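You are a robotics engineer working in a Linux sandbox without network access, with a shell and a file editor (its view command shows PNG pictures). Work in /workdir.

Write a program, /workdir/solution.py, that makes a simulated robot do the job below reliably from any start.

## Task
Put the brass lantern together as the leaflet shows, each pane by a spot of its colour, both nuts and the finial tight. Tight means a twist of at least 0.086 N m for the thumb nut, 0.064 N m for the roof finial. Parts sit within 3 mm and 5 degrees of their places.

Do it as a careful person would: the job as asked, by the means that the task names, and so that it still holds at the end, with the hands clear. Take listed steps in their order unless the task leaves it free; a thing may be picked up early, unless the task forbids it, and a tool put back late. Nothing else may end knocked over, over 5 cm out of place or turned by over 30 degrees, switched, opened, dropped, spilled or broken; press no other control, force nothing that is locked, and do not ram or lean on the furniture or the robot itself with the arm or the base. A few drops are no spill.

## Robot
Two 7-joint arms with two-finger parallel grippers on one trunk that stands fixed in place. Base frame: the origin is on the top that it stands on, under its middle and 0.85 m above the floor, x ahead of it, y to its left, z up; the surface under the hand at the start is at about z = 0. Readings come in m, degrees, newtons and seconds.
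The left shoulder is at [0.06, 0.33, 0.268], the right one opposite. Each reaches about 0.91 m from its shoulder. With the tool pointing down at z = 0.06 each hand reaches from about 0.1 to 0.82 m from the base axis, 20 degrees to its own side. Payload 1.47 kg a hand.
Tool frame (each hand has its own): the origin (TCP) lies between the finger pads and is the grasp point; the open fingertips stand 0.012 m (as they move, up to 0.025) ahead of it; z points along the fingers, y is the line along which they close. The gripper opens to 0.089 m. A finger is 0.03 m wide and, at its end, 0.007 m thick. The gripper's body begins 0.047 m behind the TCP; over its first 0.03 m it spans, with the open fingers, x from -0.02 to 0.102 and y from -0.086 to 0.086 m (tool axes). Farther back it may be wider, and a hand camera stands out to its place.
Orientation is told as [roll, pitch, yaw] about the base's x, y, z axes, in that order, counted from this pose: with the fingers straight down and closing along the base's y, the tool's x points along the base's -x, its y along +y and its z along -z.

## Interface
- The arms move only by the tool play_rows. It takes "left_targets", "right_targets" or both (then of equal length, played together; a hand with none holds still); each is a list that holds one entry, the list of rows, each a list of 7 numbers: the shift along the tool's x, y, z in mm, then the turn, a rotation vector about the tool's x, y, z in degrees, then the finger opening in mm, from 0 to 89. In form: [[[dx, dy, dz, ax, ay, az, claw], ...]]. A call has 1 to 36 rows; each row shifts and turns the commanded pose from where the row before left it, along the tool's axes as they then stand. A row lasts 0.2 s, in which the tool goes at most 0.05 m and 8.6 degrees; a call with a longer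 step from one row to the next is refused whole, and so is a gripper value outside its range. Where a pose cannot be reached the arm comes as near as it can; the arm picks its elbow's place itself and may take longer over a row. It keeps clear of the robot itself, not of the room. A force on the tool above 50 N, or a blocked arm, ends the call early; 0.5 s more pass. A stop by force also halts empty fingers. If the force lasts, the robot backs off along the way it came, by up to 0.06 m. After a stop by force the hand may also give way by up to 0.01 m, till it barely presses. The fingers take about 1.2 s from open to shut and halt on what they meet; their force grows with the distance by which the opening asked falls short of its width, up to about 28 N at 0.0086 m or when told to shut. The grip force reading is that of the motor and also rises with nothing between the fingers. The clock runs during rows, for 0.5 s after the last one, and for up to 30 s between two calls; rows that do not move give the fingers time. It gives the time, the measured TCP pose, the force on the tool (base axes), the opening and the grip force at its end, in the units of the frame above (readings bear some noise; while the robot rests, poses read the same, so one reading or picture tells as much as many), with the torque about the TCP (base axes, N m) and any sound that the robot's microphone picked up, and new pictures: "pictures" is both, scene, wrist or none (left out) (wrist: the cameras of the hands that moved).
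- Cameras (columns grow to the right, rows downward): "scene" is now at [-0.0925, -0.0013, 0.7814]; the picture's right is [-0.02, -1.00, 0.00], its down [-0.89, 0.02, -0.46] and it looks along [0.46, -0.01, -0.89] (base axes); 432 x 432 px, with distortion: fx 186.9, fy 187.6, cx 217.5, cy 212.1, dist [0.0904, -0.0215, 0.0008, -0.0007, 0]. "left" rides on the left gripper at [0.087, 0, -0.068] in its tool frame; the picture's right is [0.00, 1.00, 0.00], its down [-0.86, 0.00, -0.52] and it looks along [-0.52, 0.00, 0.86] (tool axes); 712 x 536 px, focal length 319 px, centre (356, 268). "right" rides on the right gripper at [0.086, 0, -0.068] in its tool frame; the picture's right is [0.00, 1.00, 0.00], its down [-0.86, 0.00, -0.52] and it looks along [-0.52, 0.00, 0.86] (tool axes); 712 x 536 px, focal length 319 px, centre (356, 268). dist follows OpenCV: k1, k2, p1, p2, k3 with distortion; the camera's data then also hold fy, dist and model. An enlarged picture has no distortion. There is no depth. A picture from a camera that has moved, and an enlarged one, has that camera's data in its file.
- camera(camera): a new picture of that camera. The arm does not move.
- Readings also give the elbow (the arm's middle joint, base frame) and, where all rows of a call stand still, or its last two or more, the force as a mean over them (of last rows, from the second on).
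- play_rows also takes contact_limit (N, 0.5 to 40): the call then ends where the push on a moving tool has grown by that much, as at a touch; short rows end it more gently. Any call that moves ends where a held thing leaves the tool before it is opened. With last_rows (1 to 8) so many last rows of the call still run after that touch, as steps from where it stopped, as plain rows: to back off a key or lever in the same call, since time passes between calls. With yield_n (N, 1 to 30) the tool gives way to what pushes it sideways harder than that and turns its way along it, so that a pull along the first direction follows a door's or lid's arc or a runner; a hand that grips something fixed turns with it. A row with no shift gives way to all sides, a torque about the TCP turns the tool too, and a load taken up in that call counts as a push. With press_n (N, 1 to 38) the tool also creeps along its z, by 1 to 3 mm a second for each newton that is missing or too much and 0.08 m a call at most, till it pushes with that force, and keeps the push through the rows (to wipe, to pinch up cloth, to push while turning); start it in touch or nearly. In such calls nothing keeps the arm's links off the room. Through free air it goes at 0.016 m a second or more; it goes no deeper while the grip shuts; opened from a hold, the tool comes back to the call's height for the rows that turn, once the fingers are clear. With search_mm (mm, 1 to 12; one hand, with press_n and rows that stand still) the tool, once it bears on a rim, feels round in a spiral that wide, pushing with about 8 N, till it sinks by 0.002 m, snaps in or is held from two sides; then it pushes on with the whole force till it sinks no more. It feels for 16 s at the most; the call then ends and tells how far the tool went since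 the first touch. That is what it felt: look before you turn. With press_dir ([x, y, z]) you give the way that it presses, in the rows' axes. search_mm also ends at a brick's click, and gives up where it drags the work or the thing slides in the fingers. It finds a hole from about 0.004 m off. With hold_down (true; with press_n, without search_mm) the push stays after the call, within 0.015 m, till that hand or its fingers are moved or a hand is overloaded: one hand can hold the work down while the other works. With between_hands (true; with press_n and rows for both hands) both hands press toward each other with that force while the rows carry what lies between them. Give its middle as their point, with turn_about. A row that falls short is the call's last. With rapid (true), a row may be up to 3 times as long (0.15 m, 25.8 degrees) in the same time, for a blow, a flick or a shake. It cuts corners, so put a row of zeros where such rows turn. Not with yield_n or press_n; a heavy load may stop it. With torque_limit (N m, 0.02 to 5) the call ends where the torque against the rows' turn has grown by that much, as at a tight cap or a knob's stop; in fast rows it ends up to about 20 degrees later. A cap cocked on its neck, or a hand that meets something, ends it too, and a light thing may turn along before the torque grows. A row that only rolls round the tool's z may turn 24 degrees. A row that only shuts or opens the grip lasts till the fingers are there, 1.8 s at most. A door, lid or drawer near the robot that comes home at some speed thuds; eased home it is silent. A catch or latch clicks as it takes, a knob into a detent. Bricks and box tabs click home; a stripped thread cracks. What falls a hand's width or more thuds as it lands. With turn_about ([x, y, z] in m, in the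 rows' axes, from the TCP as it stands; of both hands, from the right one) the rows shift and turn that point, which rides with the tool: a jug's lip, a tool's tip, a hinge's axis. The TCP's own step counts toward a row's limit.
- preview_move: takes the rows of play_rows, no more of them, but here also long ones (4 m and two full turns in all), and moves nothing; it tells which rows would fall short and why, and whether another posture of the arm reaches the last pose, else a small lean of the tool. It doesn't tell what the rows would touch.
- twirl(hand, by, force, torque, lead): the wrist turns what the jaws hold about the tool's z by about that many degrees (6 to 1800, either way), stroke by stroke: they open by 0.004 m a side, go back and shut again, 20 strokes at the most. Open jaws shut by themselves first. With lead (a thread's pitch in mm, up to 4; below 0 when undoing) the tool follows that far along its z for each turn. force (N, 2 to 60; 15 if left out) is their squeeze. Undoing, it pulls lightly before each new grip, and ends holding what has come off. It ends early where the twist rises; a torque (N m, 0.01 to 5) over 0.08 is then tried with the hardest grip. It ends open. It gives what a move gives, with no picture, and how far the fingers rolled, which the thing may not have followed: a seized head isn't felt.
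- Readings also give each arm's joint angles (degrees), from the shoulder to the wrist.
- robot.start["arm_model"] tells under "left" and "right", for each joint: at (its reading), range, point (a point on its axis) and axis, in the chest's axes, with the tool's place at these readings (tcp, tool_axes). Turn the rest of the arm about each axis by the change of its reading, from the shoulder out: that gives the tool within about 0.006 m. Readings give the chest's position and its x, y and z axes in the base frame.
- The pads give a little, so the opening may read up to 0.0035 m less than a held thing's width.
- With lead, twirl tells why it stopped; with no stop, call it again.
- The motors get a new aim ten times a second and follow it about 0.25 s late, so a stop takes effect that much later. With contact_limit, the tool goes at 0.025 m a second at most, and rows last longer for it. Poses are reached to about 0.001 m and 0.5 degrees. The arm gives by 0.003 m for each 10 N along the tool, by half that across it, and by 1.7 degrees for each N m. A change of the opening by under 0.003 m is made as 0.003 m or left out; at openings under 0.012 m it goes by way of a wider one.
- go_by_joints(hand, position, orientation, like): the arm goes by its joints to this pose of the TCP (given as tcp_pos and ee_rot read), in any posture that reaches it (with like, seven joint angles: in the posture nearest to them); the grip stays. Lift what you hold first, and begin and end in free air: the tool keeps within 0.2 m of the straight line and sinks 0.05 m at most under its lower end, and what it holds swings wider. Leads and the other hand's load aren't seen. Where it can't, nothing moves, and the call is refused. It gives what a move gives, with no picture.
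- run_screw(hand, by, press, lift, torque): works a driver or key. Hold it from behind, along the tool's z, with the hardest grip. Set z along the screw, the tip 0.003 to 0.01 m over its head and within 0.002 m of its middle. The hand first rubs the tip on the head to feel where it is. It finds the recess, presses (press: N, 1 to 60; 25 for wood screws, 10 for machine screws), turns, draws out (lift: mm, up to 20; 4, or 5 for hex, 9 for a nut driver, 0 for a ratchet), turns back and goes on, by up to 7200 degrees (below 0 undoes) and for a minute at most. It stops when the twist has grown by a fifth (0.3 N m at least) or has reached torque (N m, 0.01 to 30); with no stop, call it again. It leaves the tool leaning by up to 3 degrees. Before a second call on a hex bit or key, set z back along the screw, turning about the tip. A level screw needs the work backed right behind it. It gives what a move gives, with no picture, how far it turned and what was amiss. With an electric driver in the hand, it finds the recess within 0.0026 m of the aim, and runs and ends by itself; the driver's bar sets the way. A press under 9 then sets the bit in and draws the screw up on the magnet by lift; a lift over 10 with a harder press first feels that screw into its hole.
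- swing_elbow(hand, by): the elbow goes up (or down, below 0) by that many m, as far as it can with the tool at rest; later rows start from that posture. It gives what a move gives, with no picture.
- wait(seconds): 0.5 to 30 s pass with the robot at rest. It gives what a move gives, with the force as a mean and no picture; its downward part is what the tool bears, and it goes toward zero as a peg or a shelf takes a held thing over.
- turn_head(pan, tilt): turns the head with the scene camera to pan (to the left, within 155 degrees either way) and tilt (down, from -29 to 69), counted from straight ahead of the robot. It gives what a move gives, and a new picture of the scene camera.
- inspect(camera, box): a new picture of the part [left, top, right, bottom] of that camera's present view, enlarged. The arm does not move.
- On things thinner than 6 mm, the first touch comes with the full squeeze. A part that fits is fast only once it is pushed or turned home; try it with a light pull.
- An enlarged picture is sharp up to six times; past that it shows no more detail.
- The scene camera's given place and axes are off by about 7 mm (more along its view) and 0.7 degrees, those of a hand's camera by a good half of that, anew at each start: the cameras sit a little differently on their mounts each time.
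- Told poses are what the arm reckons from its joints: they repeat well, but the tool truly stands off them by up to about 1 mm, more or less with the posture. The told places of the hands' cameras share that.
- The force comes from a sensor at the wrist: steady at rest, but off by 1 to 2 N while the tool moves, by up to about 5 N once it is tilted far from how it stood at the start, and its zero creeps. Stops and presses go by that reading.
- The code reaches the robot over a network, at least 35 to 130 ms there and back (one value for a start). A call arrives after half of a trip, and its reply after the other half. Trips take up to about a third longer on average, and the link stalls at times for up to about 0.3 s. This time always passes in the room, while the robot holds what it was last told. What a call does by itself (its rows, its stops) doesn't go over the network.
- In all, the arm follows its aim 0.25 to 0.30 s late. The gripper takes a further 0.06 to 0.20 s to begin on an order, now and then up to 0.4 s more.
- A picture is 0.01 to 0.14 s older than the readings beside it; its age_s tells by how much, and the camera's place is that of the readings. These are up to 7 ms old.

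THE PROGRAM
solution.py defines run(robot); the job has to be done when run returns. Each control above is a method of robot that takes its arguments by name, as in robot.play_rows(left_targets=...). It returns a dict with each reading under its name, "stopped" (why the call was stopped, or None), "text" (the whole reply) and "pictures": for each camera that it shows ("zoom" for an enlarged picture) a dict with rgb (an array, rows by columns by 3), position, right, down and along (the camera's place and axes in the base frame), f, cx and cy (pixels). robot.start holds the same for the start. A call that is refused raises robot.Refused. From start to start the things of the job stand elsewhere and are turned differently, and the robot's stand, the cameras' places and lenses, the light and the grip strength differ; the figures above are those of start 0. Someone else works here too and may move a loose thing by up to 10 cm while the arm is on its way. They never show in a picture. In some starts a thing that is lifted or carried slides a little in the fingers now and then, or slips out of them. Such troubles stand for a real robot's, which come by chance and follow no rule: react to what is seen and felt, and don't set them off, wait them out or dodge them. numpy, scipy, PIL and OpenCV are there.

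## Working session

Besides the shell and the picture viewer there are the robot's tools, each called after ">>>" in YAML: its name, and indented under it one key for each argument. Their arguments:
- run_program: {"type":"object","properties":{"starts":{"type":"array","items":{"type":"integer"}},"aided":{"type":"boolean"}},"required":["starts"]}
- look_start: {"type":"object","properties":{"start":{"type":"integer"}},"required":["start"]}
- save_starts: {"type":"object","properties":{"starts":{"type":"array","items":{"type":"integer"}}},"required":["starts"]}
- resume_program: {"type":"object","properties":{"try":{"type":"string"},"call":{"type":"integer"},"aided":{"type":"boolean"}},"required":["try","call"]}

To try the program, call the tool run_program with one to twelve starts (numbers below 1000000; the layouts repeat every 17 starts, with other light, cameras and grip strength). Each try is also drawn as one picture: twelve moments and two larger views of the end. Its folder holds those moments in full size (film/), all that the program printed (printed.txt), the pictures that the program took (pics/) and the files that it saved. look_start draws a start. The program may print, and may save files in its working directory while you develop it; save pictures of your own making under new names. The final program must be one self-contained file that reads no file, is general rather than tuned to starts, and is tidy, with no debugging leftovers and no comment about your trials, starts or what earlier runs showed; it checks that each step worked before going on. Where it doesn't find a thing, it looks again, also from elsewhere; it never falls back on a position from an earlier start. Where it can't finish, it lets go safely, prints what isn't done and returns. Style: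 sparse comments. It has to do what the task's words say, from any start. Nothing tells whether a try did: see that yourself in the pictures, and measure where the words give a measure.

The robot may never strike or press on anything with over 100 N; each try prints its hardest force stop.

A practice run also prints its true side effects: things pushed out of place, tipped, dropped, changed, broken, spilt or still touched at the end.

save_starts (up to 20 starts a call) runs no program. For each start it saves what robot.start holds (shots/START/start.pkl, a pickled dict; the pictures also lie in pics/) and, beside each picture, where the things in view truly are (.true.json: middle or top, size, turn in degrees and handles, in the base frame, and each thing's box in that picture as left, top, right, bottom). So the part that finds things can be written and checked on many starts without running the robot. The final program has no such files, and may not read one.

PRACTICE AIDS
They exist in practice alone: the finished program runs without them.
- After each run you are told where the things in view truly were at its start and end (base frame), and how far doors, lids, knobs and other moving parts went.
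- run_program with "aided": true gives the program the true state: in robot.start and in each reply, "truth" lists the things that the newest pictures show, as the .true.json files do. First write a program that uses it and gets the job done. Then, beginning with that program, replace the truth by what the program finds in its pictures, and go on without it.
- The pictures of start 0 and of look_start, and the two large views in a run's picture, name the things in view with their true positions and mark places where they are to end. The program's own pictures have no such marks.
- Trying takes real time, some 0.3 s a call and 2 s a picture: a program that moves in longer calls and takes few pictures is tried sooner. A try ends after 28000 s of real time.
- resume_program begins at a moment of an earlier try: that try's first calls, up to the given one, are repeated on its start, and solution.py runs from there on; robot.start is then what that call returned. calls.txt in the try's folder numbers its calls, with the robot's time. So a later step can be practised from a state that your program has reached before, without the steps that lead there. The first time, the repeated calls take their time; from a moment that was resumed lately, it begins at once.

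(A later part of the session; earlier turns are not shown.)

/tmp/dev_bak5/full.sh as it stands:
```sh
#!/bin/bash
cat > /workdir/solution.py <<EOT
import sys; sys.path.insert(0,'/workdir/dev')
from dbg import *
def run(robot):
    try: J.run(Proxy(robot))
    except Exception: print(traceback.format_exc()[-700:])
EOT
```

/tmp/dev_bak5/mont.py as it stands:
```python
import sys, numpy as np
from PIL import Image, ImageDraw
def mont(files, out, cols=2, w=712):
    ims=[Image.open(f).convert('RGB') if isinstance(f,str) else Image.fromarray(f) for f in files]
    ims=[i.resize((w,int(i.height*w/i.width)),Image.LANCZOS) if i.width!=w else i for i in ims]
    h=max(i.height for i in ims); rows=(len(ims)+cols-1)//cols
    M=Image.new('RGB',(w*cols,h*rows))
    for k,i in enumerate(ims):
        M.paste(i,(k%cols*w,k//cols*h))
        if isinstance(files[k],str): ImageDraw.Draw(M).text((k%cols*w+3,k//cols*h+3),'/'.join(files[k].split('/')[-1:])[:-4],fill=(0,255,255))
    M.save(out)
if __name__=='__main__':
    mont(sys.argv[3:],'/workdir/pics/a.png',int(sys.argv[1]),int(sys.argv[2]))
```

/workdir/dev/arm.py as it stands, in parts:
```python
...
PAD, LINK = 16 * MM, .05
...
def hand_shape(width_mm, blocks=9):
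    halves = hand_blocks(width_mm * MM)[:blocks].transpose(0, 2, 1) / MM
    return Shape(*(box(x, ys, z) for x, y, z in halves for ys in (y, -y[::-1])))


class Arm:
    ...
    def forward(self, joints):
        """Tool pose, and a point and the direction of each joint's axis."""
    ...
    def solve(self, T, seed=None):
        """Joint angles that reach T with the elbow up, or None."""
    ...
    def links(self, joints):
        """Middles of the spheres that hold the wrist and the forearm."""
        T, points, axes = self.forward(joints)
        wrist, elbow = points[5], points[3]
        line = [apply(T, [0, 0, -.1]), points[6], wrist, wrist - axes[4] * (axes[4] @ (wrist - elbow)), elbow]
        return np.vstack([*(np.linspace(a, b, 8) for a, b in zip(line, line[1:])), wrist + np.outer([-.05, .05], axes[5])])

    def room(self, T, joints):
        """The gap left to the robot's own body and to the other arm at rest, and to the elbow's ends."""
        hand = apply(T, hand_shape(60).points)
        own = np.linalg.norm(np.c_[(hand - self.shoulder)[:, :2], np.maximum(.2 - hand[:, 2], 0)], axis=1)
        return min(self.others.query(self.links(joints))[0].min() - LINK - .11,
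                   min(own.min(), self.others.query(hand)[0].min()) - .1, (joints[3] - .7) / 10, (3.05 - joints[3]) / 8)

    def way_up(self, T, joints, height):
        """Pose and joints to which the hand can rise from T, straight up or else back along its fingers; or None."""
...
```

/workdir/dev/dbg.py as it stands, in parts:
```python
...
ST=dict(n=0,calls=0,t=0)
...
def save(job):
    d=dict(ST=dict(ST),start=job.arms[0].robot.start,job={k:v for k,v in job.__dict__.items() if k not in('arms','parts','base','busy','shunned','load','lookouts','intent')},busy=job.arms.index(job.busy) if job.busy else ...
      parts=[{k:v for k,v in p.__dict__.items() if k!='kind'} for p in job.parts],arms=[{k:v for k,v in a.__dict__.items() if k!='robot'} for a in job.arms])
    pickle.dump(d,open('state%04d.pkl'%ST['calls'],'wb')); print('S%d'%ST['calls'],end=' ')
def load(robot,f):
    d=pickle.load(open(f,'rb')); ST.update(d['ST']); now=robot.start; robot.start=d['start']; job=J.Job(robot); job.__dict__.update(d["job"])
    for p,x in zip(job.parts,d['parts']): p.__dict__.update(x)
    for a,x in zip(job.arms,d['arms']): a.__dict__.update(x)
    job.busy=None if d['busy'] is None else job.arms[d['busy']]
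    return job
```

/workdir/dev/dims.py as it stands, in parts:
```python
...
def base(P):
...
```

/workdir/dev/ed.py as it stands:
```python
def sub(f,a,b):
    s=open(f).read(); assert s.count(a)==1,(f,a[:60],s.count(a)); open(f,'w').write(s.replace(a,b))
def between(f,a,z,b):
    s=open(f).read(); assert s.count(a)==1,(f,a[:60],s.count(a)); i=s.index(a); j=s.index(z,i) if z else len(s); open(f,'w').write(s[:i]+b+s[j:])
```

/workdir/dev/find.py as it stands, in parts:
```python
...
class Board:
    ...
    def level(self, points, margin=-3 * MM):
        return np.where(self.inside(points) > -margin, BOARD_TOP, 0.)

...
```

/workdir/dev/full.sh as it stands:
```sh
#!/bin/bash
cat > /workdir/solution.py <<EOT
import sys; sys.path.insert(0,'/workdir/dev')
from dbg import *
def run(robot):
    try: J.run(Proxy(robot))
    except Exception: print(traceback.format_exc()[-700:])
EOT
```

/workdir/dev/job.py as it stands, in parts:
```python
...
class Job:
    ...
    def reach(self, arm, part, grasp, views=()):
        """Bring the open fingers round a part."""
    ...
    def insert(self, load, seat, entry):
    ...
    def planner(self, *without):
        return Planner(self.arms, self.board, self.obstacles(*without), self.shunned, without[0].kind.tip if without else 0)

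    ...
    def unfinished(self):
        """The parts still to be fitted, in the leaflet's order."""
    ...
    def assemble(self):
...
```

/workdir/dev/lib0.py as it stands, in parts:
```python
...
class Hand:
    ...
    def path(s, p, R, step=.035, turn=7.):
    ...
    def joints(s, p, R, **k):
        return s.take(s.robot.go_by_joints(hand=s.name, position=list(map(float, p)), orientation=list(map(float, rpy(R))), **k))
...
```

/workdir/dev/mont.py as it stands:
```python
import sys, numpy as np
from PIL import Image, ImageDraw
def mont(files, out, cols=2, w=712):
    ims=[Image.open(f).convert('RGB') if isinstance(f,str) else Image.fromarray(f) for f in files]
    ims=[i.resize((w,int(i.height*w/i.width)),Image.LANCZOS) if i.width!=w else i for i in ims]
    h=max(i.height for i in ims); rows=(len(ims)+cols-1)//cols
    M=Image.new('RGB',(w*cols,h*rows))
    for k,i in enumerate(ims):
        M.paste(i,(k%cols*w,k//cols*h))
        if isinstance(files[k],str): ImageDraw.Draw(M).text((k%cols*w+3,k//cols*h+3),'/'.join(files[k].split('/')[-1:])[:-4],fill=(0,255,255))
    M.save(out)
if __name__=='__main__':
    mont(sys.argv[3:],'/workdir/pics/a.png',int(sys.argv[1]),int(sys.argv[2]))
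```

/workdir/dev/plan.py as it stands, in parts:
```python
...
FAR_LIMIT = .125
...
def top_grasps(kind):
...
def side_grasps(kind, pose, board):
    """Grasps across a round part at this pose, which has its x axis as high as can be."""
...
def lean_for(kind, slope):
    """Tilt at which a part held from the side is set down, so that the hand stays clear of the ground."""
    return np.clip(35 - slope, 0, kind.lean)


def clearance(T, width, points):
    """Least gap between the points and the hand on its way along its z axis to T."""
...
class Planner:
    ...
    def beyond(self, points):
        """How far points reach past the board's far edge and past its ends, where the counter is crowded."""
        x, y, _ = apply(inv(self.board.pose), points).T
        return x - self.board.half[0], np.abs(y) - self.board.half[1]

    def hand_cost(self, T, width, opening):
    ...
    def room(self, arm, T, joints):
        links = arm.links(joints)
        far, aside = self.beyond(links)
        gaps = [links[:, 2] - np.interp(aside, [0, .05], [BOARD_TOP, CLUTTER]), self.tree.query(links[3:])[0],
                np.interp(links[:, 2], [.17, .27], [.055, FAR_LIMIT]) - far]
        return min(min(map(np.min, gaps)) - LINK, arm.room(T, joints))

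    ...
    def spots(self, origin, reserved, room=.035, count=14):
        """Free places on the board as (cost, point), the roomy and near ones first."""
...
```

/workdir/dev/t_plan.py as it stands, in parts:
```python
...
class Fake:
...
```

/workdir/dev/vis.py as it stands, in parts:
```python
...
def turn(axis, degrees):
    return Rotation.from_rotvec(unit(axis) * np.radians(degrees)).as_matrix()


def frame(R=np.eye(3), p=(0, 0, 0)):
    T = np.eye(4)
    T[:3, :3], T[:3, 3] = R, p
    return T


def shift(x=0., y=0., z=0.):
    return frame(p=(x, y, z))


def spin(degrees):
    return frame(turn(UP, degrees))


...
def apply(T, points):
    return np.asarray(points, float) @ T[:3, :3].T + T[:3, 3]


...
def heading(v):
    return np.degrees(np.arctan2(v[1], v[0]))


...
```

```bash
cd /workdir/dev
cat > t_why.py <<'E'
"""t_why.py LAYOUT: runs the offline plan to the first setback, pickles the state to /tmp/fail_L.pkl"""
import sys
L=sys.argv[1:]; sys.argv=sys.argv[:1]
from t_plan import *
import dbg
def detail(pl,arm,T):
    low=arm.solve(T)
    if low is None: return 'nolow'
    def rm(T,j):
        links=arm.links(j); far,aside=pl.beyond(links); hand=apply(T,hand_shape(60).points)
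        own=np.linalg.norm(np.c_[(hand-arm.shoulder)[:,:2],np.maximum(.2-hand[:,2],0)],axis=1)
        d=dict(gr=(links[:,2]-np.interp(aside,[0,.05],[BOARD_TOP,CLUTTER])).min()-LINK,ob=pl.tree.query(links[3:])[0].min()-LINK,far=(np.interp(links[:,2],[.17,.27],[.055,FAR_LIMIT])-far).min()-LINK,
          oth=arm.others.query(arm.links(j))[0].min()-LINK-.11,own=own.min()-.1,oh=arm.others.query(hand)[0].min()-.1,j4=(j[3]-.7)/10,j4b=(3.05-j[3])/8)
        return ','.join('%s%.0f'%(k,v*1e3) for k,v in d.items() if v<0)
    back=T@shift(z=-STANDOFF); mid=arm.solve(back,low)
    s='L:'+rm(T,low)
    if mid is None: return s+' nomid'
    s+=' M:'+rm(back,mid)
    for P,j in ((T,low),(back,mid)):
        w=arm.way_up(P,j,pl.height)
        if not w:
            Q=shift(z=max(pl.height-P[2,3],0))@P; h=arm.solve(Q,j); s+=' noup(%s)'%('ik' if h is None else rm(Q,h))
        else: s+=' U:'+rm(*w)
    return s+' =%.1f'%pl.reach(arm,T)[0]
def why(job,part,gs,pose=None):
    pl=job.planner(part); pose=part.pose if pose is None else pose
    for g in gs:
        T=pose@g.pose
        corners=np.vstack([apply(T,hand_shape(round(w/MM)).points) for w in (g.width,g.opening)])
        print(g.slope,T[:3,2].round(2),'yaw%.0f'%heading(-T[:3,0]),'gr%.1f obs%.1f ft%.0f far%.0f hc%.1f'%(1e3*(corners[:,2]-pl.board.level(corners,0)).min(),1e3*clearance(T,g.opening,pl.obstacles),1e3*clearance(T,g.opening,pl.feet)-60,1e3*pl.beyond(corners)[0].max(),pl.hand_cost(T,g.width,g.opening)),[detail(pl,a,T) for a in job.arms])
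if __name__=='__main__':
  J.PATIENCE=1
  for f in L:
    job=load(Fake(),'states/state%04d.pkl'%int(f)); job.parts=[p for p in job.parts if p.pose is not None]
    job.assemble(); dbg.ST['calls']=9000+int(f); 
    import os; os.chdir('/tmp'); dbg.save(job); os.chdir('/workdir/dev')
    print([ (p.kind.name,p.pose[:3,3],p.pose[:3,2]) for p in job.unfinished()][:3], job.board.pose[:2,3], job.board.half, job.base.pose[:3,3])
E
(python t_why.py 14 3 > /tmp/a.txt & python t_why.py 0 6 > /tmp/b.txt; wait); cat /tmp/a.txt /tmp/b.txt
```

```text
setback: there is no way to take the red pane
S9014 [('red pane', array([ 0.1965, -0.2944,  0.0119]), array([ 0.0495, -0.0042,  0.9988])), ('roof', array([ 0.4019, -0.4222,  0.0093]), array([ 0.0955, -0.0654,  0.9933])), ('nut', array([0.2245, 0.049 , 0.012 ]), array([0., 0., 1.]))] [ 0.2933 -0.084 ] [0.1188 0.367 ] [ 0.2928 -0.0841  0.0112]
setback: there is no way to take the roof
S9003 [('roof', array([ 0.4126, -0.251 ,  0.01  ]), array([ 0.1145, -0.047 ,  0.9923])), ('nut', array([ 0.4598, -0.0709,  0.0104]), array([ 0.1574, -0.9864,  0.048 ])), ('nut', array([ 0.3894, -0.0441,  0.0234]), array([0.9072, 0.4188, 0.0398]))] [0.2925 0.0652] [0.1195 0.3662] [0.2926 0.0648 0.0134]
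setback: there is no way to take the nut
S9000 [('nut', array([ 0.3531, -0.157 ,  0.0216]), array([0.9853, 0.171 , 0.0059])), ('nut', array([0.4128, 0.0108, 0.0226]), array([-0.9814, -0.1918,  0.0095])), ('finial', array([ 0.1256, -0.2285,  0.016 ]), array([ 0.8135, -0.5776, -0.0684]))] [0.2925 0.0166] [0.1214 0.3671] [0.2918 0.0152 0.0122]
setback: there is no way to take the candle
S9006 [('candle', array([0.2022, 0.3977, 0.0108]), array([0.0087, 0.9998, 0.0151])), ('column', array([ 0.3645, -0.0905,  0.012 ]), array([0., 0., 1.])), ('column', array([0.3345, 0.3195, 0.012 ]), array([0., 0., 1.]))] [0.2933 0.0165] [0.1188 0.367 ] [0.2928 0.0156 0.0113]
```

```bash
cd /workdir/dev; cat > /tmp/w.py <<'E'
import sys; sys.path.insert(0,'/workdir/dev')
from t_why import *
job=load(Fake(),'/tmp/state9014.pkl'); part=[p for p in job.unfinished() if p.pose is not None][0]
print('PANE'); why(job,part,[g for g in top_grasps(part.kind) if g.opening<.012])
job=load(Fake(),'/tmp/state9003.pkl'); part=[p for p in job.unfinished() if p.pose is not None][0]
print('ROOF'); why(job,part,[g for g in top_grasps(part.kind) if g.opening<.031][::3])
job=load(Fake(),'/tmp/state9000.pkl'); part=[p for p in job.unfinished() if p.pose is not None][0]
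print('NUT'); gs=side_grasps(part.kind,part.pose,job.board); print(len(gs)); why(job,part,[g for g in gs if g.opening<.029 and g.roll==0][::3])
job=load(Fake(),'/tmp/state9006.pkl'); part=[p for p in job.unfinished() if p.pose is not None][0]
print('CANDLE'); gs=side_grasps(part.kind,part.pose,job.board); print(len(gs)); why(job,part,[g for g in gs if g.opening<.031 and g.roll==0][::3])
E
python /tmp/w.py
```

```text
PANE
None [-0.05  0.   -1.  ] yaw89 gr80.7 obs71.5 ft26 far-147 hc0.0 ['L:oth-52,oh-29 M:oth-52,oh-55 noup(oth-11,oh-43) noup(oth-10,oh-42) =inf', 'nolow']
None [-0.05 -0.17 -0.98] yaw90 gr80.9 obs71.5 ft30 far-147 hc0.0 ['L:oth-37,oh-25 M:oth-36,oh-38 noup(oth-4,oh-38) noup(oh-31) =inf', 'nolow']
None [-0.05  0.18 -0.98] yaw89 gr80.7 obs71.5 ft24 far-147 hc0.0 ['L:oth-62,oh-31 M:oth-62,oh-68,j4-2 noup(ik) noup(ik) =inf', 'nolow']
None [-0.05 -0.27 -0.96] yaw90 gr80.9 obs71.4 ft32 far-146 hc0.0 ['L:oth-26,oh-24 M:oth-24,oh-29 noup(oh-37) noup(oh-28) =inf', 'L:own-16,j4b-4 M:own-14 U: U: =inf']
None [-0.04  0.28 -0.96] yaw89 gr80.7 obs71.4 ft24 far-147 hc0.0 ['nolow', 'nolow']
None [-0.05 -0.42 -0.91] yaw91 gr80.9 obs71.2 ft36 far-146 hc0.0 ['L:oth-11,oh-26 M:oth-5,oh-26 U: U: =inf', 'L:own-11 M:own-3 U: U: =inf']
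None [-0.04  0.43 -0.9 ] yaw88 gr80.8 obs71.2 ft23 far-147 hc0.0 ['nolow', 'nolow']
None [-0.05  0.   -1.  ] yaw-91 gr80.7 obs71.5 ft26 far-147 hc0.0 ['L:oth-52,oh-29 M:oth-52,oh-55 noup(oth-11,oh-43) noup(oth-10,oh-42) =inf', 'nolow']
None [-0.05  0.18 -0.98] yaw-91 gr80.7 obs71.5 ft24 far-147 hc0.0 ['L:oth-62,oh-31 M:oth-62,oh-68,j4-2 noup(ik) noup(ik) =inf', 'nolow']
None [-0.05 -0.17 -0.98] yaw-90 gr80.9 obs64.2 ft30 far-147 hc0.0 ['L:oth-37,oh-25 M:oth-36,oh-38 noup(oth-4,oh-38) noup(oh-31) =inf', 'nolow']
None [-0.04  0.28 -0.96] yaw-91 gr80.7 obs71.4 ft24 far-147 hc0.0 ['nolow', 'nolow']
None [-0.05 -0.27 -0.96] yaw-90 gr80.9 obs53.3 ft32 far-146 hc0.0 ['L:oth-26,oh-22 M:oth-24,oh-29 noup(oh-37) noup(oh-28) =inf', 'L:own-16,j4b-4 M:own-14 U: U: =inf']
None [-0.04  0.43 -0.9 ] yaw-92 gr80.8 obs71.2 ft23 far-147 hc0.0 ['nolow', 'nolow']
None [-0.05 -0.42 -0.91] yaw-89 gr80.9 obs37.4 ft36 far-146 hc0.0 ['L:oth-11,oh-16 M:oth-5,oh-11 U: U: =inf', 'L:own-11 M:own-3 U: U: =inf']
ROOF
None [-0.11  0.05 -0.99] yaw114 gr48.7 obs54.7 ft940 far93 hc8.6 ['L:far-6 nomid', 'L:far-6 M: U: U: =inf']
None [-0.11  0.05 -0.99] yaw159 gr50.5 obs54.2 ft940 far132 hcinf ['L:far-6 nomid', 'L:far-6 M: U: U: =inf']
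None [-0.11  0.05 -0.99] yaw-156 gr48.4 obs54.2 ft940 far131 hcinf ['L:far-6 nomid', 'L:far-6 M: U: U: =inf']
None [-0.11  0.05 -0.99] yaw-111 gr49.9 obs55.0 ft940 far93 hc8.5 ['L:far-6 nomid', 'L:far-6 M: U: U: =inf']
None [-0.11  0.05 -0.99] yaw-66 gr48.7 obs54.7 ft940 far93 hc8.6 ['L:far-6 nomid', 'L:far-6 M: U: U: =inf']
None [-0.11  0.05 -0.99] yaw-21 gr50.5 obs54.2 ft940 far87 hc8.1 ['L:far-6 nomid', 'L:far-6 M: U: U: =inf']
None [-0.11  0.05 -0.99] yaw24 gr48.4 obs54.2 ft940 far88 hc8.2 ['L:far-6 nomid', 'L:far-6 M: U: U: =inf']
None [-0.11  0.05 -0.99] yaw69 gr49.9 obs55.0 ft940 far93 hc8.5 ['L:far-6 nomid', 'L:far-6 M: U: U: =inf']
NUT
240
None [ 0.5   0.09 -0.86] yaw-170 gr1.5 obs37.2 ft85 far11 hc1.8 ['L: M: U: U: =1.3', 'nolow']
None [ 0.5   0.09 -0.86] yaw10 gr1.5 obs13.3 ft49 far-37 hc0.0 ['L: M: U: U: =1.2', 'nolow']
None [ 0.26  0.05 -0.96] yaw-170 gr1.5 obs31.7 ft940 far41 hc4.3 ['L: M: U: U: =1.1', 'L: M: U: U: =1.5']
None [ 0.26  0.05 -0.96] yaw10 gr1.5 obs37.6 ft940 far-33 hc0.0 ['L: M: U: U: =1.0', 'L: M: U: U: =2.3']
None [ 0.01  0.   -1.  ] yaw-170 gr1.5 obs27.9 ft940 far66 hc6.3 ['L: M: U: U: =0.9', 'L: M: U: U: =0.0']
None [ 0.01  0.   -1.  ] yaw10 gr1.5 obs40.2 ft940 far-9 hc0.1 ['L: M: U: U: =0.9', 'L: M: U: U: =0.9']
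10 [-0.17 -0.03 -0.99] yaw-170 gr1.5 obs27.4 ft940 far87 hc8.1 ['L: M: U: U: =1.5', 'L: M: U: U: =0.5']
None [-0.17 -0.03 -0.99] yaw10 gr1.5 obs39.2 ft940 far15 hc2.1 ['L: M: U: U: =1.0', 'L: M: U: U: =1.2']
15 [-0.25 -0.04 -0.97] yaw-170 gr1.5 obs28.4 ft940 far95 hc8.8 ['L: M: U: U: =2.7', 'L: M: U: U: =1.7']
None [-0.25 -0.04 -0.97] yaw10 gr1.5 obs39.8 ft940 far29 hc3.3 ['L: M: U: U: =1.0', 'L: M: U: U: =1.3']
None [-0.33 -0.06 -0.94] yaw-170 gr1.5 obs38.5 ft940 far93 hc8.6 ['L: M: U: U: =3.1', 'L: M: U: U: =2.1']
None [-0.33 -0.06 -0.94] yaw10 gr1.5 obs40.8 ft940 far47 hc4.7 ['L: M: U: U: =1.6', 'L: M: U: U: =2.0']
None [-0.49 -0.08 -0.87] yaw-170 gr1.5 obs42.5 ft940 far100 hc9.2 ['L:far-14 M:far-14 U: U:far-2 =inf', 'L:far-14 M:far-14 U: U: =inf']
None [-0.49 -0.08 -0.87] yaw10 gr1.5 obs44.2 ft940 far80 hc7.5 ['L:far-6 M:far-6 U: U: =inf', 'L:far-6 M:far-6 U: U: =inf']
None [-0.56 -0.1  -0.82] yaw-170 gr1.5 obs41.4 ft940 far105 hc9.5 ['L:far-29 M:far-31 U: U:far-25 =inf', 'L:far-29 M:far-31 U: U: =inf']
None [-0.56 -0.1  -0.82] yaw10 gr1.5 obs46.4 ft940 far95 hc8.8 ['L:far-22 M:far-25 U: U:far-18 =inf', 'L:far-22 M:far-25 U: U: =inf']
CANDLE
300
None [ 0.    0.51 -0.86] yaw-91 gr1.5 obs25.0 ft16 far-144 hc0.0 ['nolow', 'L:oth-53,oh-40 M:oth-47,oh-57 noup(oth-58,oh-69) noup(oth-61,oh-78) =inf']
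None [ 0.    0.51 -0.86] yaw89 gr1.5 obs0.0 ft16 far-144 hcinf ['nolow', 'L:oth-33,oh-37 M:oth-36,oh-41 noup(oth-61,oh-77) noup(oth-58,oh-78) =inf']
None [ 0.    0.27 -0.96] yaw-91 gr1.5 obs21.9 ft16 far-144 hc0.0 ['nolow', 'L:oth-99,oh-29 M:oth-86,oh-49 noup(oth-61,oh-55,j4-9) noup(oth-55,oh-61) =inf']
None [ 0.    0.27 -0.96] yaw89 gr1.5 obs0.6 ft16 far-144 hcinf ['nolow', 'L:oth-80,oh-37 M:oth-67,oh-55 noup(oth-53,oh-69) noup(oth-55,oh-79) =inf']
None [ 0.    0.02 -1.  ] yaw-91 gr1.5 obs23.0 ft45 far-144 hc0.0 ['nolow', 'nolow']
None [ 0.    0.02 -1.  ] yaw89 gr1.5 obs1.0 ft33 far-144 hcinf ['nolow', 'nolow']
None [-0.   -0.16 -0.99] yaw-91 gr1.5 obs22.8 ft55 far-143 hc1.5 ['nolow', 'nolow']
None [-0.   -0.16 -0.99] yaw89 gr1.5 obs6.3 ft35 far-144 hc1.3 ['nolow', 'nolow']
None [-0.   -0.24 -0.97] yaw-91 gr1.5 obs23.3 ft60 far-143 hc2.4 ['nolow', 'nolow']
None [-0.   -0.24 -0.97] yaw89 gr1.5 obs4.8 ft37 far-144 hc1.9 ['nolow', 'nolow']
None [-0.   -0.33 -0.94] yaw-91 gr1.5 obs21.6 ft62 far-143 hc3.4 ['L:gr-10,j4b-4 M: U: U: =inf', 'nolow']
None [-0.   -0.33 -0.94] yaw89 gr1.5 obs3.6 ft39 far-144 hc2.3 ['nolow', 'nolow']
30 [-0.   -0.49 -0.87] yaw-91 gr1.5 obs21.1 ft67 far-143 hc5.5 ['L:gr-17 M: U: U: =inf', 'nolow']
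None [-0.   -0.49 -0.87] yaw89 gr1.5 obs5.2 ft47 far-143 hc2.5 ['L:gr-17 M: U: U: =inf', 'nolow']
35 [-0.   -0.56 -0.83] yaw-91 gr1.5 obs23.6 ft71 far-143 hc6.6 ['L:gr-21 M: U: U: =inf', 'nolow']
None [-0.   -0.56 -0.83] yaw89 gr1.5 obs6.8 ft51 far-143 hc2.8 ['L:gr-21 M: U: U: =inf', 'nolow']
```

```bash
cd /workdir; ls shots/0 shots/0/pics 2>/dev/null | head -20; python - <<'E'
import json,glob
for s in range(17):
    seen={}
    for f in glob.glob(f'/workdir/shots/{s}/**/*.true.json',recursive=True):
        d=json.load(open(f))
        L=d if isinstance(d,list) else d.get('things',d)
        for t in L:
            n=t.get('name')
            if not any(k in n for k in('pane','column','crown','cup','candle','base','roof','nut','finial')): seen[n]=t
    print(s,[(n,t.get('middle',t.get('top')),t.get('size')) for n,t in seen.items()])
E
```

```text
shots/0:
pics
start.pkl

shots/0/pics:
000_left.json
000_left.png
000_left.true.json
000_right.json
000_right.png
000_right.true.json
000_scene.json
000_scene.png
000_scene.true.json
0 []
1 []
2 []
3 []
4 []
5 []
6 []
7 []
8 []
9 []
10 []
11 []
12 []
13 []
14 []
15 []
16 []
```

```bash
cd /workdir; ls runs | tail -30; grep -v '^S' runs/027_start9/printed.txt | grep -n -B3 -A3 'setback' | cut -c1-220 | head -80
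```

```text
013_start1
013_start11
013_start13
013_start3
013_start6
013_start9
014_start0
015_start0
016_start0
017_start0
017_start6
018_start0
019_start0
020_start0
021_start0
022_start0
023_start0
024_start0
025_start0
026_start0
027_start1
027_start11
027_start13
027_start3
027_start4
027_start5
027_start7
027_start9
028_start0
029_start13
16-79/175 sight cup [0.4443 -0.1352 0.0160] d [0.0009 0.0003 -0.0012] tilt 90.98 0.7471 0.9342 #9
17-79/175 plan move cup right None [-0.0171 0.0008 -0.9999] [0.2035 0.1236 0.0290] [0.8660 0.5000 0.0000] 
18-81/194   stop go_by_joints stopped (left hand): the force on the tool passed its limit at 50 N (the readings are from after the stop); the commanded pose is now the measured one 
19:setback: stopped (left hand): the force on the tool passed its limit at 50 N (the readings are from after the stop); the commanded pose is now the measured one
20-92/213 search [] 
21-98/221 sight cup [0.4426 -0.1359 0.0171] d [-0.0000 0.0001 -0.0001] tilt 91.35 0.7152 0.9104 #11
22-98/221 plan move cup right None [-0.0235 0.0012 -0.9997] [0.2035 0.1236 0.0290] [0.8660 0.5000 0.0000] 
--
27-122/274 sight cup [0.2129 0.1296 0.0289] d [0.0003 -0.0002 -0.0006] tilt 92.97 0.6672 0.9373 #15
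28-122/274 plan move cup right 30 [-0.5599 -0.1185 -0.8200] [0.2139 0.1296 0.0135] [-0.0853 -0.0181 0.9962] 
29-128/288 sight cup [0.2130 0.1294 0.0282] d [0.0001 -0.0003 -0.0007] tilt 87.01 0.6234 0.8179 #16
30:setback: the cup lies otherwise than it seemed
31-141/317 search [] 
32-145/326 sight cup [0.2128 0.1295 0.0290] d [0.0003 0.0002 -0.0005] tilt 93.15 0.6548 0.9394 #18
33-145/326 plan move cup right 30 [-0.5622 -0.1192 -0.8184] [0.2139 0.1296 0.0135] [-0.0853 -0.0181 0.9962] 
--
36-160/360 hold cup [-0.5 0.0 -0.6 -0.4 -0.0 -0.3] 0.7412 0.0332 [0.1000 -0.4000 -0.4000] #20
37-162/363 lowered False [-0.6 -0.1 0.2 0.1 0.3 -0.2] 
38-164/366 short {'stopped': None, 't': 365.9, "right joints allow a turn about the tool's z of": [330.0, -70.0], 'the right wrist leant on something, up to 39 N': '', 'hardest press of base, trunk or arm so far': '39 N'
39:setback: the arm fell short
40-165/367   stop play_rows stopped in row 2 (right hand): the arm was blocked (hand on something outside); the commanded pose is now the measured one 
41-165/367 short {'stopped': 'stopped in row 2 (right hand): the arm was blocked (hand on something outside); the commanded pose is now the measured one', 't': 366.7, "right joints allow a turn about the tool's z of": [3
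42:setback: stopped in row 2 (right hand): the arm was blocked (hand on something outside); the commanded pose is now the measured one
43-179/395 search [] 
44-184/410 sight cup [0.2099 0.1286 0.0242] d [-0.0040 -0.0010 0.0002] tilt 0.8102 0.796 0.9723 #21
45-187/415 grip cup 0.0312 [0.0 0.0 0.5 -0.2 -0.1 0.1] 
--
140-549/1087 hold nut [-2.5 -0.5 -1.6 0.4 -0.6 0.9] 0.7079 0.02 [0.0000 -0.3000 -0.2000] #72
141-551/1090 lowered False [-0.2 -0.0 -0.1 0.1 0.2 0.1] 
142-559/1106 sight nut [0.3331 0.3424 0.0253] d [-0.0014 0.0032 0.0003] tilt 1.377 0.01622 0 #73
143:setback: the nut is not where it was
144-570/1127 search [('nut', ([0.244, 0.331, 0.024], 0, 152))] 
145-not done: nut, nut, finial
```

```bash
cd /workdir; python - <<'E'
import json,glob
d=json.load(open('/workdir/shots/9/pics/000_scene.true.json')); print(str(d)[:600])
E
cd dev; python mont.py 4 430 ../shots/{0,3,9,14}/pics/000_scene.png
```

```text
{'time_s': 0.0, 'things': [{'name': 'lantern base', 'centre': [0.224, 0.023, 0.075], 'size': [0.162, 0.14, 0.126], 'yaw': -176.0, 'tilt': 0, 'foot_top_z': [0.012, 0.138], 'box': [188, 204, 219, 242]}, {'name': 'candle cup', 'centre': [0.443, -0.136, 0.016], 'size': [0.034, 0.034, 0.024], 'yaw': 96.0, 'tilt': 94, 'foot_top_z': [-0.006, 0.039], 'box': [224, 185, 231, 192]}, {'name': 'short candle', 'centre': [0.212, 0.2, 0.037], 'size': [0.022, 0.022, 0.05], 'yaw': -90.0, 'tilt': 0, 'foot_top_z': [0.012, 0.062], 'box': [164, 228, 171, 236]}, {'name': 'lantern column', 'centre': [0.207, 0.345, 0.
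```

View /workdir/pics/a.png

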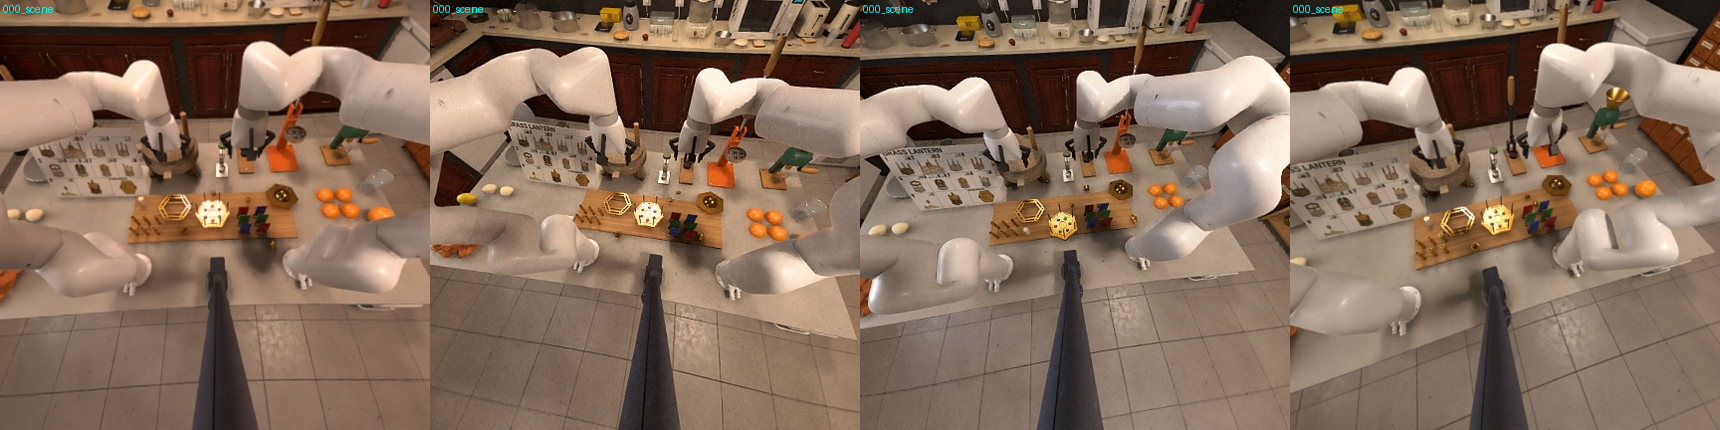

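```bash
cd /workdir; for s in 1 13; do grep -v '^S' runs/027_start$s/printed.txt | grep -B2 ' short ' | cut -c1-420 | head -12; echo; done; cat dev/t_prev3.py; head -c 1500 runs/028_start0/printed.txt
```

```text
143/286 lantern base [0.2827 -0.0932 0.0120] d [-0.1 -0.2 -0.2 0.0 0.0 -0.0] 0.6764 #17
145/294 lowered False [0.3 -0.3 -1.0 -0.1 0.2 0.2] 
152/310 short {'stopped': None, 't': 309.6, 'right hand out of reach, approached as far as the arm can': 'row 1 (row 1: the arm would meet the other arm; short by 0.003 m and 0.0 degrees)', "right joints allow a turn about the tool's z of": [210.0, 0.0]} 
setback: the arm fell short
164/336 search [] 
168/348 short {'stopped': None, 't': 348.3, 'right hand out of reach, approached as far as the arm can': 'row 1 (row 1: the arm would meet the other arm; short by 0.005 m and 0.0 degrees)', "right joints allow a turn about the tool's z of": [210.0, 0.0]} 
setback: the arm fell short
180/376 search [] 
184/386 short {'stopped': None, 't': 386.3, 'right hand out of reach, approached as far as the arm can': 'row 1 (row 1: the arm would meet the other arm; short by 0.005 m and 0.0 degrees)', "right joints allow a turn about the tool's z of": [210.0, 0.0]} 
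setback: the arm fell short
196/411 search [] 
200/422 short {'stopped': None, 't': 422.5, 'right hand out of reach, approached as far as the arm can': 'row 1 (row 1: the arm would meet the other arm; short by 0.005 m and 0.0 degrees)', "right joints allow a turn about the tool's z of": [210.0, 0.0]} 

589/1330 hold nut [-0.6 0.4 1.0 0.1 -1.1 -0.1] 0.6652 0.0207 [0.2 1.5 -0.9] #75
591/1334 lowered False [-0.6 -0.3 -0.8 0.0 -0.2 0.2] 
595/1340 short {'stopped': None, 't': 1340.5, 'right hand out of reach, approached as far as the arm can': 'row 6 (row 6: the arm is stretched; short by 0.03 m and 0.0 degrees)', "right joints allow a turn about the tool's z of": [340.0, -20.0]} 
setback: the arm fell short
596/1342 short {'stopped': None, 't': 1341.5, 'right hand out of reach, approached as far as the arm can': 'row 1 (row 1: the arm is stretched; short by 0.021 m and 0.0 degrees)', "right joints allow a turn about the tool's z of": [340.0, -30.0]} 
setback: the arm fell short
597/1342 short {'stopped': None, 't': 1342.4, 'right hand out of reach, approached as far as the arm can': 'row 1 (row 1: the arm is stretched; short by 0.019 m and 0.0 degrees)', "right joints allow a turn about the tool's z of": [340.0, -30.0]} 

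from dbg import *
from job import *
from scipy.spatial.distance import cdist
from scipy.optimize import least_squares
P=pickle.load(open('../runs/028_start0/prev.pkl','rb'))
class F: start=P['start']
arms={n:Arm(F,n) for n in('left','right')}
rows=[r for r in pickle.load(open('/tmp/rows.pkl','rb')) if r[3] is not None and 'other' in r[1]]
for n,a in arms.items():
    T,p,ax=a.forward(a.zero); print(n,np.cross(ax[5],ax[6])@(p[6]-p[5]), np.cross(ax[1],UP)@(T[:3,3]-p[1]))
for name in arms:
  D=[]
  for d,w,y,q in rows:
    if d['arm']!=name: continue
    a=arms[d['arm']]; o=arms['right' if d['arm']=='left' else 'left']; D.append((a.forward(q),o.forward(d['idle']),a.links(q)))
  def gaps(x):
    out=[]
    for (T,p,ax),(U,op,oax),L in D:
        A=[(np.linspace(p[5],p[5]+x[0]*ax[5],4),x[1]),(L[:16],x[2]),(L[16:],x[3]),(apply(T,[[.087,0,-.08]]),x[4]),(apply(T,[[0,0,-.06],[0,0,0]]),x[8])]
        B=[(np.linspace(op[1],op[1]+x[5]*oax[1],4),.08),(np.linspace(op[1],op[2],12),x[6]),(np.linspace(op[1]*[1,1,0],op[1],10),x[7])]
        out.append(min(cdist(a,b).min()-r-s for a,r in A for b,s in B))
    return np.array(out)
  for s in(-.05,.05):
    for t in(-.05,.05):
        x0=np.array([s,.06,.06,.06,.03,t,.08,.08,.05]); r=least_squares(lambda x:np.r_[gaps(x),.1*(x-x0)],x0,x_scale=.01,max_nfev=15)
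        print(name,(r.x*1e3).round(),(gaps(r.x).std()*1e3).round(1))
left hand would fall short: row 19, 20, 21, 22, 23, 24, 25, 26, 27, 28, 29, 30, 31, 32, 33, 34, 35, 36 (row 19: the arm would meet the other arm; short by 0.011 m and 0.0 degrees; no clear posture reaches the last pose from here)
left hand would fall short: row 15, 16, 17, 18, 19, 20, 21, 22, 23, 24, 25, 26, 27, 28, 29, 30, 31, 32, 33, 34, 35, 36 (row 15: the arm would meet the other arm; short by 0.004 m and 0.0 degrees; no clear posture reaches the last pose from here)
```

```bash
cd /workdir; grep -v '^S$' runs/027_start13/printed.txt | grep -E 'plan seat.*pane|sight.*pane|board' | cut -c1-200; cat dev/t_prev.py | head -30; sed -n 1,12p dev/t_prev2.py
```

```text
33/64 board [0.2925 -0.0818] [0.1195 0.3677] [blue red green blue red green] 
S295 295/590 plan seat red pane right -89.99 -1.22 tilt 0.0001146 
301/602 sight red pane [0.2774 -0.2188 0.0584] d [-0.0008 0.0009 0.0000] tilt 0.05914 0.6778 0.6898 #39
S316 316/628 plan seat blue pane right -89.94 -61.43 tilt 0.0001146 
322/638 sight blue pane [0.2774 -0.2939 0.0585] d [-0.0010 0.0004 -0.0000] tilt 0.1637 0.6314 0.7739 #42
S337 337/666 plan seat green pane left 90.43 58.53 tilt 0.0001146 
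346/683 sight green pane [0.2371 -0.2192 0.0585] d [-0.0005 0.0003 -0.0000] tilt 0.02561 0.5069 0.7639 #45
S361 361/709 plan seat green pane right 90.29 -121.8 tilt 16 
370/729 sight green pane [0.2371 -0.2946 0.0584] d [-0.0015 0.0001 0.0000] tilt 0.7396 0.6024 0.7903 #48
S385 385/758 plan seat blue pane right -89.77 -61.55 tilt 10 
391/768 sight blue pane [0.1985 -0.2182 0.0583] d [0.0012 0.0021 -0.0001] tilt 2.84 0.5243 0.3476 #51
S406 406/794 plan seat red pane right -89.69 -1.73 tilt 25 
412/805 sight red pane [0.1978 -0.2917 0.0585] d [-0.0011 0.0032 0.0000] tilt 0.1875 0.687 0.2673 #54
from dbg import *
from job import *
import re,collections
P=pickle.load(open('../runs/028_start0/prev.pkl','rb'))
class F: start=P['start']
arms={n:Arm(F,n) for n in('left','right')}
rows=[]
for d in P['D']:
    m=re.search(r'\(row (\d+): ([^;]*); short by ([\d.]+)',d['text'])
    if not m: rows.append((d,'free',None,None)); continue
    k,why,by=int(m[1]),m[2],float(m[3]); a=arms[d['arm']]
    y=max((k-1)*.01-min(by,.01),0)
    q=d['q'].copy()
    for yy in np.linspace(0,y,4):
        q=a.solve(frame(d['R'],(d['x'],yy*d['s'],d['z'])),q) if q is not None else None
    rows.append((d,why,y,q) if k>1 else (d,why+' row1',y,q))
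print(collections.Counter((d['arm'],d['rest'],w) for d,w,_,_ in rows))
for w in set(w for _,w,_,_ in rows):
    Q=np.degrees([q for _,x,_,q in rows if x==w and q is not None]); 
    if len(Q): print(w,len(Q),'j4',np.percentile(Q[:,3],[0,25,50,75,100]))
for n in arms:
  for r in range(3):
    print(n,r,[round(np.mean([y if y is not None else .35 for d,w,y,q in rows if d['arm']==n and d['rest']==r and (d['x'],d['z'])==xz]),3) for xz in ((.13,.03),(.19,.03),(.25,.03),(.15,.15),(.22,.15),(.15,.28),(.22,.28),(.3,.28))])
pickle.dump(rows,open('/tmp/rows.pkl','wb'))
print(np.degrees(arms['left'].limits).round())
from dbg import *
from job import *
from scipy.spatial.distance import cdist
P=pickle.load(open('../runs/028_start0/prev.pkl','rb'))
class F: start=P['start']
arms={n:Arm(F,n) for n in('left','right')}
rows=[r for r in pickle.load(open('/tmp/rows.pkl','rb')) if r[3] is not None]
a=arms['left']; T,p,ax=a.forward(a.zero); print(T[:3,3],p,ax,np.degrees(a.zero))
def parts(arm,q):
    T,p,ax=arm.forward(q); return T,p,ax
for why in ('the arm would meet the other arm',"the arm would meet the robot's body"):
  for rest in (0,2):
```

```bash
cd /workdir/dev; python - <<'E'
from ed import *
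sub('arm.py','line = [apply(T, [0, 0, -.1]), points[6]','line = [apply(T, [0, 0, -.16]), points[6]')
sub('arm.py','''        return min(self.others.query(self.links(joints))[0].min() - LINK - .11,
                   min(own.min(), self.others.query(hand)[0].min()) - .1, (joints[3] - .7) / 10, (3.05 - joints[3]) / 8)''',
'''        return min(self.others.query(self.links(joints))[0].min() - LINK - .11, self.others.query(hand)[0].min() - .1,
                   own.min() - .08, (joints[3] - .7) / 10, (3.05 - joints[3]) / 8)''')
sub('plan.py','self.tree.query(links[3:])[0]','self.tree.query(links)[0]')
sub('plan.py','[.055, FAR_LIMIT]','[.065, FAR_LIMIT]')
sub('t_why.py','[.055,FAR','[.065,FAR'); sub('t_why.py','own.min()-.1,','own.min()-.08,'); sub('t_why.py','links[3:]','links')
E
cat > /tmp/w.py <<'E'
import sys; sys.path.insert(0,'/workdir/dev')
from t_why import *
job=load(Fake(),'/tmp/state9000.pkl'); part=[p for p in job.unfinished() if p.pose is not None][0]
a=job.arms[0]; T,p,ax=a.forward(a.zero); print(apply(inv(T),p[4:]))
kind=part.kind; pl=job.planner(part); sp=pl.spots(part.pose[:3,3],()); print([(round(c,1),p[:2].round(2).tolist()) for c,p in sp])
gs=[g for g in side_grasps(part.kind,part.pose,job.board) if g.slope is not None and g.roll==0 and g.slope==15][:1]
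g=gs[0]; R=turn(g.pose[:3,1],-lean_for(kind,g.slope))
for c,point in sp[:2]:
  for a in range(0,360,40): why(job,part,gs,shift(*(point-[0,0,(kind.shape.points@R[2]).min()]))@spin(a)@frame(R))
E
python /tmp/w.py
```

```text
[[ 0.068   0.0341 -0.2468]
 [ 0.068   0.0341 -0.2468]
 [ 0.0001  0.     -0.1498]]
[(np.float64(0.0), [0.36, -0.16]), (np.float64(0.1), [0.36, -0.13]), (np.float64(0.1), [0.36, -0.19]), (np.float64(0.2), [0.36, -0.22]), (np.float64(0.3), [0.36, -0.25]), (np.float64(0.4), [0.35, -0.28]), (np.float64(0.5), [0.32, -0.29]), (np.float64(0.5), [0.29, -0.3]), (np.float64(0.6), [0.26, -0.3]), (np.float64(0.6), [0.22, -0.3]), (np.float64(1.0), [0.37, -0.1]), (np.float64(1.0), [0.36, -0.31]), (np.float64(1.1), [0.22, 0.15]), (np.float64(1.2), [0.22, 0.18])]
15 [-0.82  0.   -0.57] yaw-0 gr3.0 obs34.2 ft940 far145 hcinf ['nolow', 'L:far-77 M:far-112 U:far-54 U:far-90 =inf']
15 [-0.63 -0.53 -0.57] yaw40 gr3.0 obs29.4 ft940 far131 hcinf ['L:far-42 M:far-70 U: U:far-12 =inf', 'nolow']
15 [-0.14 -0.81 -0.57] yaw80 gr3.0 obs0.0 ft940 far32 hcinf ['L:ob-23 M:ob-6 U: U: =inf', 'L:ob-23 M:ob-6 U: U: =inf']
15 [ 0.41 -0.71 -0.57] yaw120 gr3.0 obs0.0 ft19 far-10 hcinf ['L:ob-49 M:ob-47 U: U: =inf', 'L:ob-46 M:ob-45 U: U: =inf']
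15 [ 0.77 -0.28 -0.57] yaw160 gr3.0 obs0.4 ft940 far-28 hcinf ['L: M: U: U: =3.0', 'L: M: U: U: =2.6']
15 [ 0.77  0.28 -0.57] yaw-160 gr3.0 obs16.5 ft-60 far-28 hcinf ['L: M:oth-14 U: U: =inf', 'nolow']
15 [ 0.41  0.71 -0.57] yaw-120 gr3.0 obs20.4 ft49 far-11 hc0.0 ['L:oth-48,j4-5 nomid', 'L: nomid']
15 [-0.14  0.81 -0.57] yaw-80 gr3.0 obs28.0 ft940 far30 hc3.3 ['nolow', 'L: M: U: U: =1.4']
15 [-0.63  0.53 -0.57] yaw-40 gr3.0 obs29.3 ft940 far130 hcinf ['nolow', 'L:far-41 M:far-69 U: U:far-20 =inf']
15 [-0.82  0.   -0.57] yaw-0 gr3.0 obs34.2 ft940 far145 hcinf ['L:far-109 nomid', 'L:far-77 M:far-112 U:far-56 U:far-93 =inf']
15 [-0.63 -0.53 -0.57] yaw40 gr3.0 obs19.0 ft940 far131 hcinf ['L:far-42 M:far-70 U: U:far-10 =inf', 'nolow']
15 [-0.14 -0.81 -0.57] yaw80 gr3.0 obs0.0 ft940 far32 hcinf ['L:ob-24 M:ob-6 U: U: =inf', 'L:ob-24 M:ob-6 U: U: =inf']
15 [ 0.41 -0.71 -0.57] yaw120 gr3.0 obs0.0 ft5 far-10 hcinf ['L:ob-49 M:ob-49 U: U: =inf', 'L:ob-46 M:ob-49 U: U: =inf']
15 [ 0.77 -0.28 -0.57] yaw160 gr3.0 obs0.0 ft940 far-28 hcinf ['L:ob-4 M: U: U: =inf', 'L:ob-4 M: U: U: =inf']
15 [ 0.77  0.28 -0.57] yaw-160 gr3.0 obs17.4 ft-42 far-28 hcinf ['L: M: U: U: =3.1', 'nolow']
15 [ 0.41  0.71 -0.57] yaw-120 gr3.0 obs16.6 ft34 far-11 hc0.0 ['L:oth-31 M:oth-76 noup(oth-21) noup(ik) =inf', 'L: nomid']
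15 [-0.14  0.81 -0.57] yaw-80 gr3.0 obs27.9 ft940 far30 hc3.3 ['nolow', 'L: M: U: U: =1.4']
15 [-0.63  0.53 -0.57] yaw-40 gr3.0 obs29.3 ft940 far130 hcinf ['nolow', 'L:far-41 M:far-69 U: U:far-17 =inf']
```

```bash
cd /workdir/dev; cat > /tmp/w.py <<'E'
import sys; sys.path.insert(0,'/workdir/dev')
from t_why import *
for s in (9000,9003,9006,9014):
    job=load(Fake(),'/tmp/state%d.pkl'%s); job.parts=[p for p in job.parts if p.pose is not None]; OUT.clear(); t=time.process_time()
    for p in job.parts: p.rank=0
    J.PATIENCE=1; job.assemble(); print(s,'%.0fs'%(time.process_time()-t),' '.join(OUT),[p.kind.name for p in job.unfinished()])
E
python /tmp/w.py
```

```text
9000 30s MOVE(nut r None z-0.96->209,143 lie) MOVE(nut l 15 z-0.97->220,149 up) nut:r MOVE(nut r 10 z-0.99->363,-250 up) nut:r MOVE(finial r 30 z-0.81->353,-270 up) finial:r []
9003 14s MOVE(nut r 10 z-0.97->353,-221 up) nut:r MOVE(nut l 10 z-0.99->363,-71 up) nut:l MOVE(finial r 35 z-0.80->333,-231 up) finial:r []
9006 54s MOVE(candle l 30 z-0.87->375,349 up) column:l/10 column:r/10 column:r/16 green pane:l/16 red pane:l/10 MOVE(nut l 10 z-0.97->225,149 up) nut:r MOVE(nut l 15 z-0.97->225,149 up) nut:r MOVE(finial r None z-0.89->205,138 lie) MOVE(finial l 30 z-0.87->225,149 up) finial:r []
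9014 26s red pane:r/25 MOVE(nut r 10 z-0.99->225,139 up) nut:r nut:r MOVE(finial r None z-0.85->324,-413 lie) MOVE(finial r 35 z-0.82->325,-401 up) finial:r []
```

```bash
cd /workdir/dev; bash full.sh; cat sb.sh
```

```text
#!/bin/bash
# sb.sh RUN [context]: setbacks with context
for d in /workdir/runs/$1_start*; do echo "== $(basename $d) $(tail -1 $d/printed.txt | cut -c1-100)"; grep -B${2:-2} -h "^\(S[0-9]* \)\?setback\|Traceback\|Error" $d/printed.txt | cut -c1-${3:-190} | head -${4:-24}; done
```

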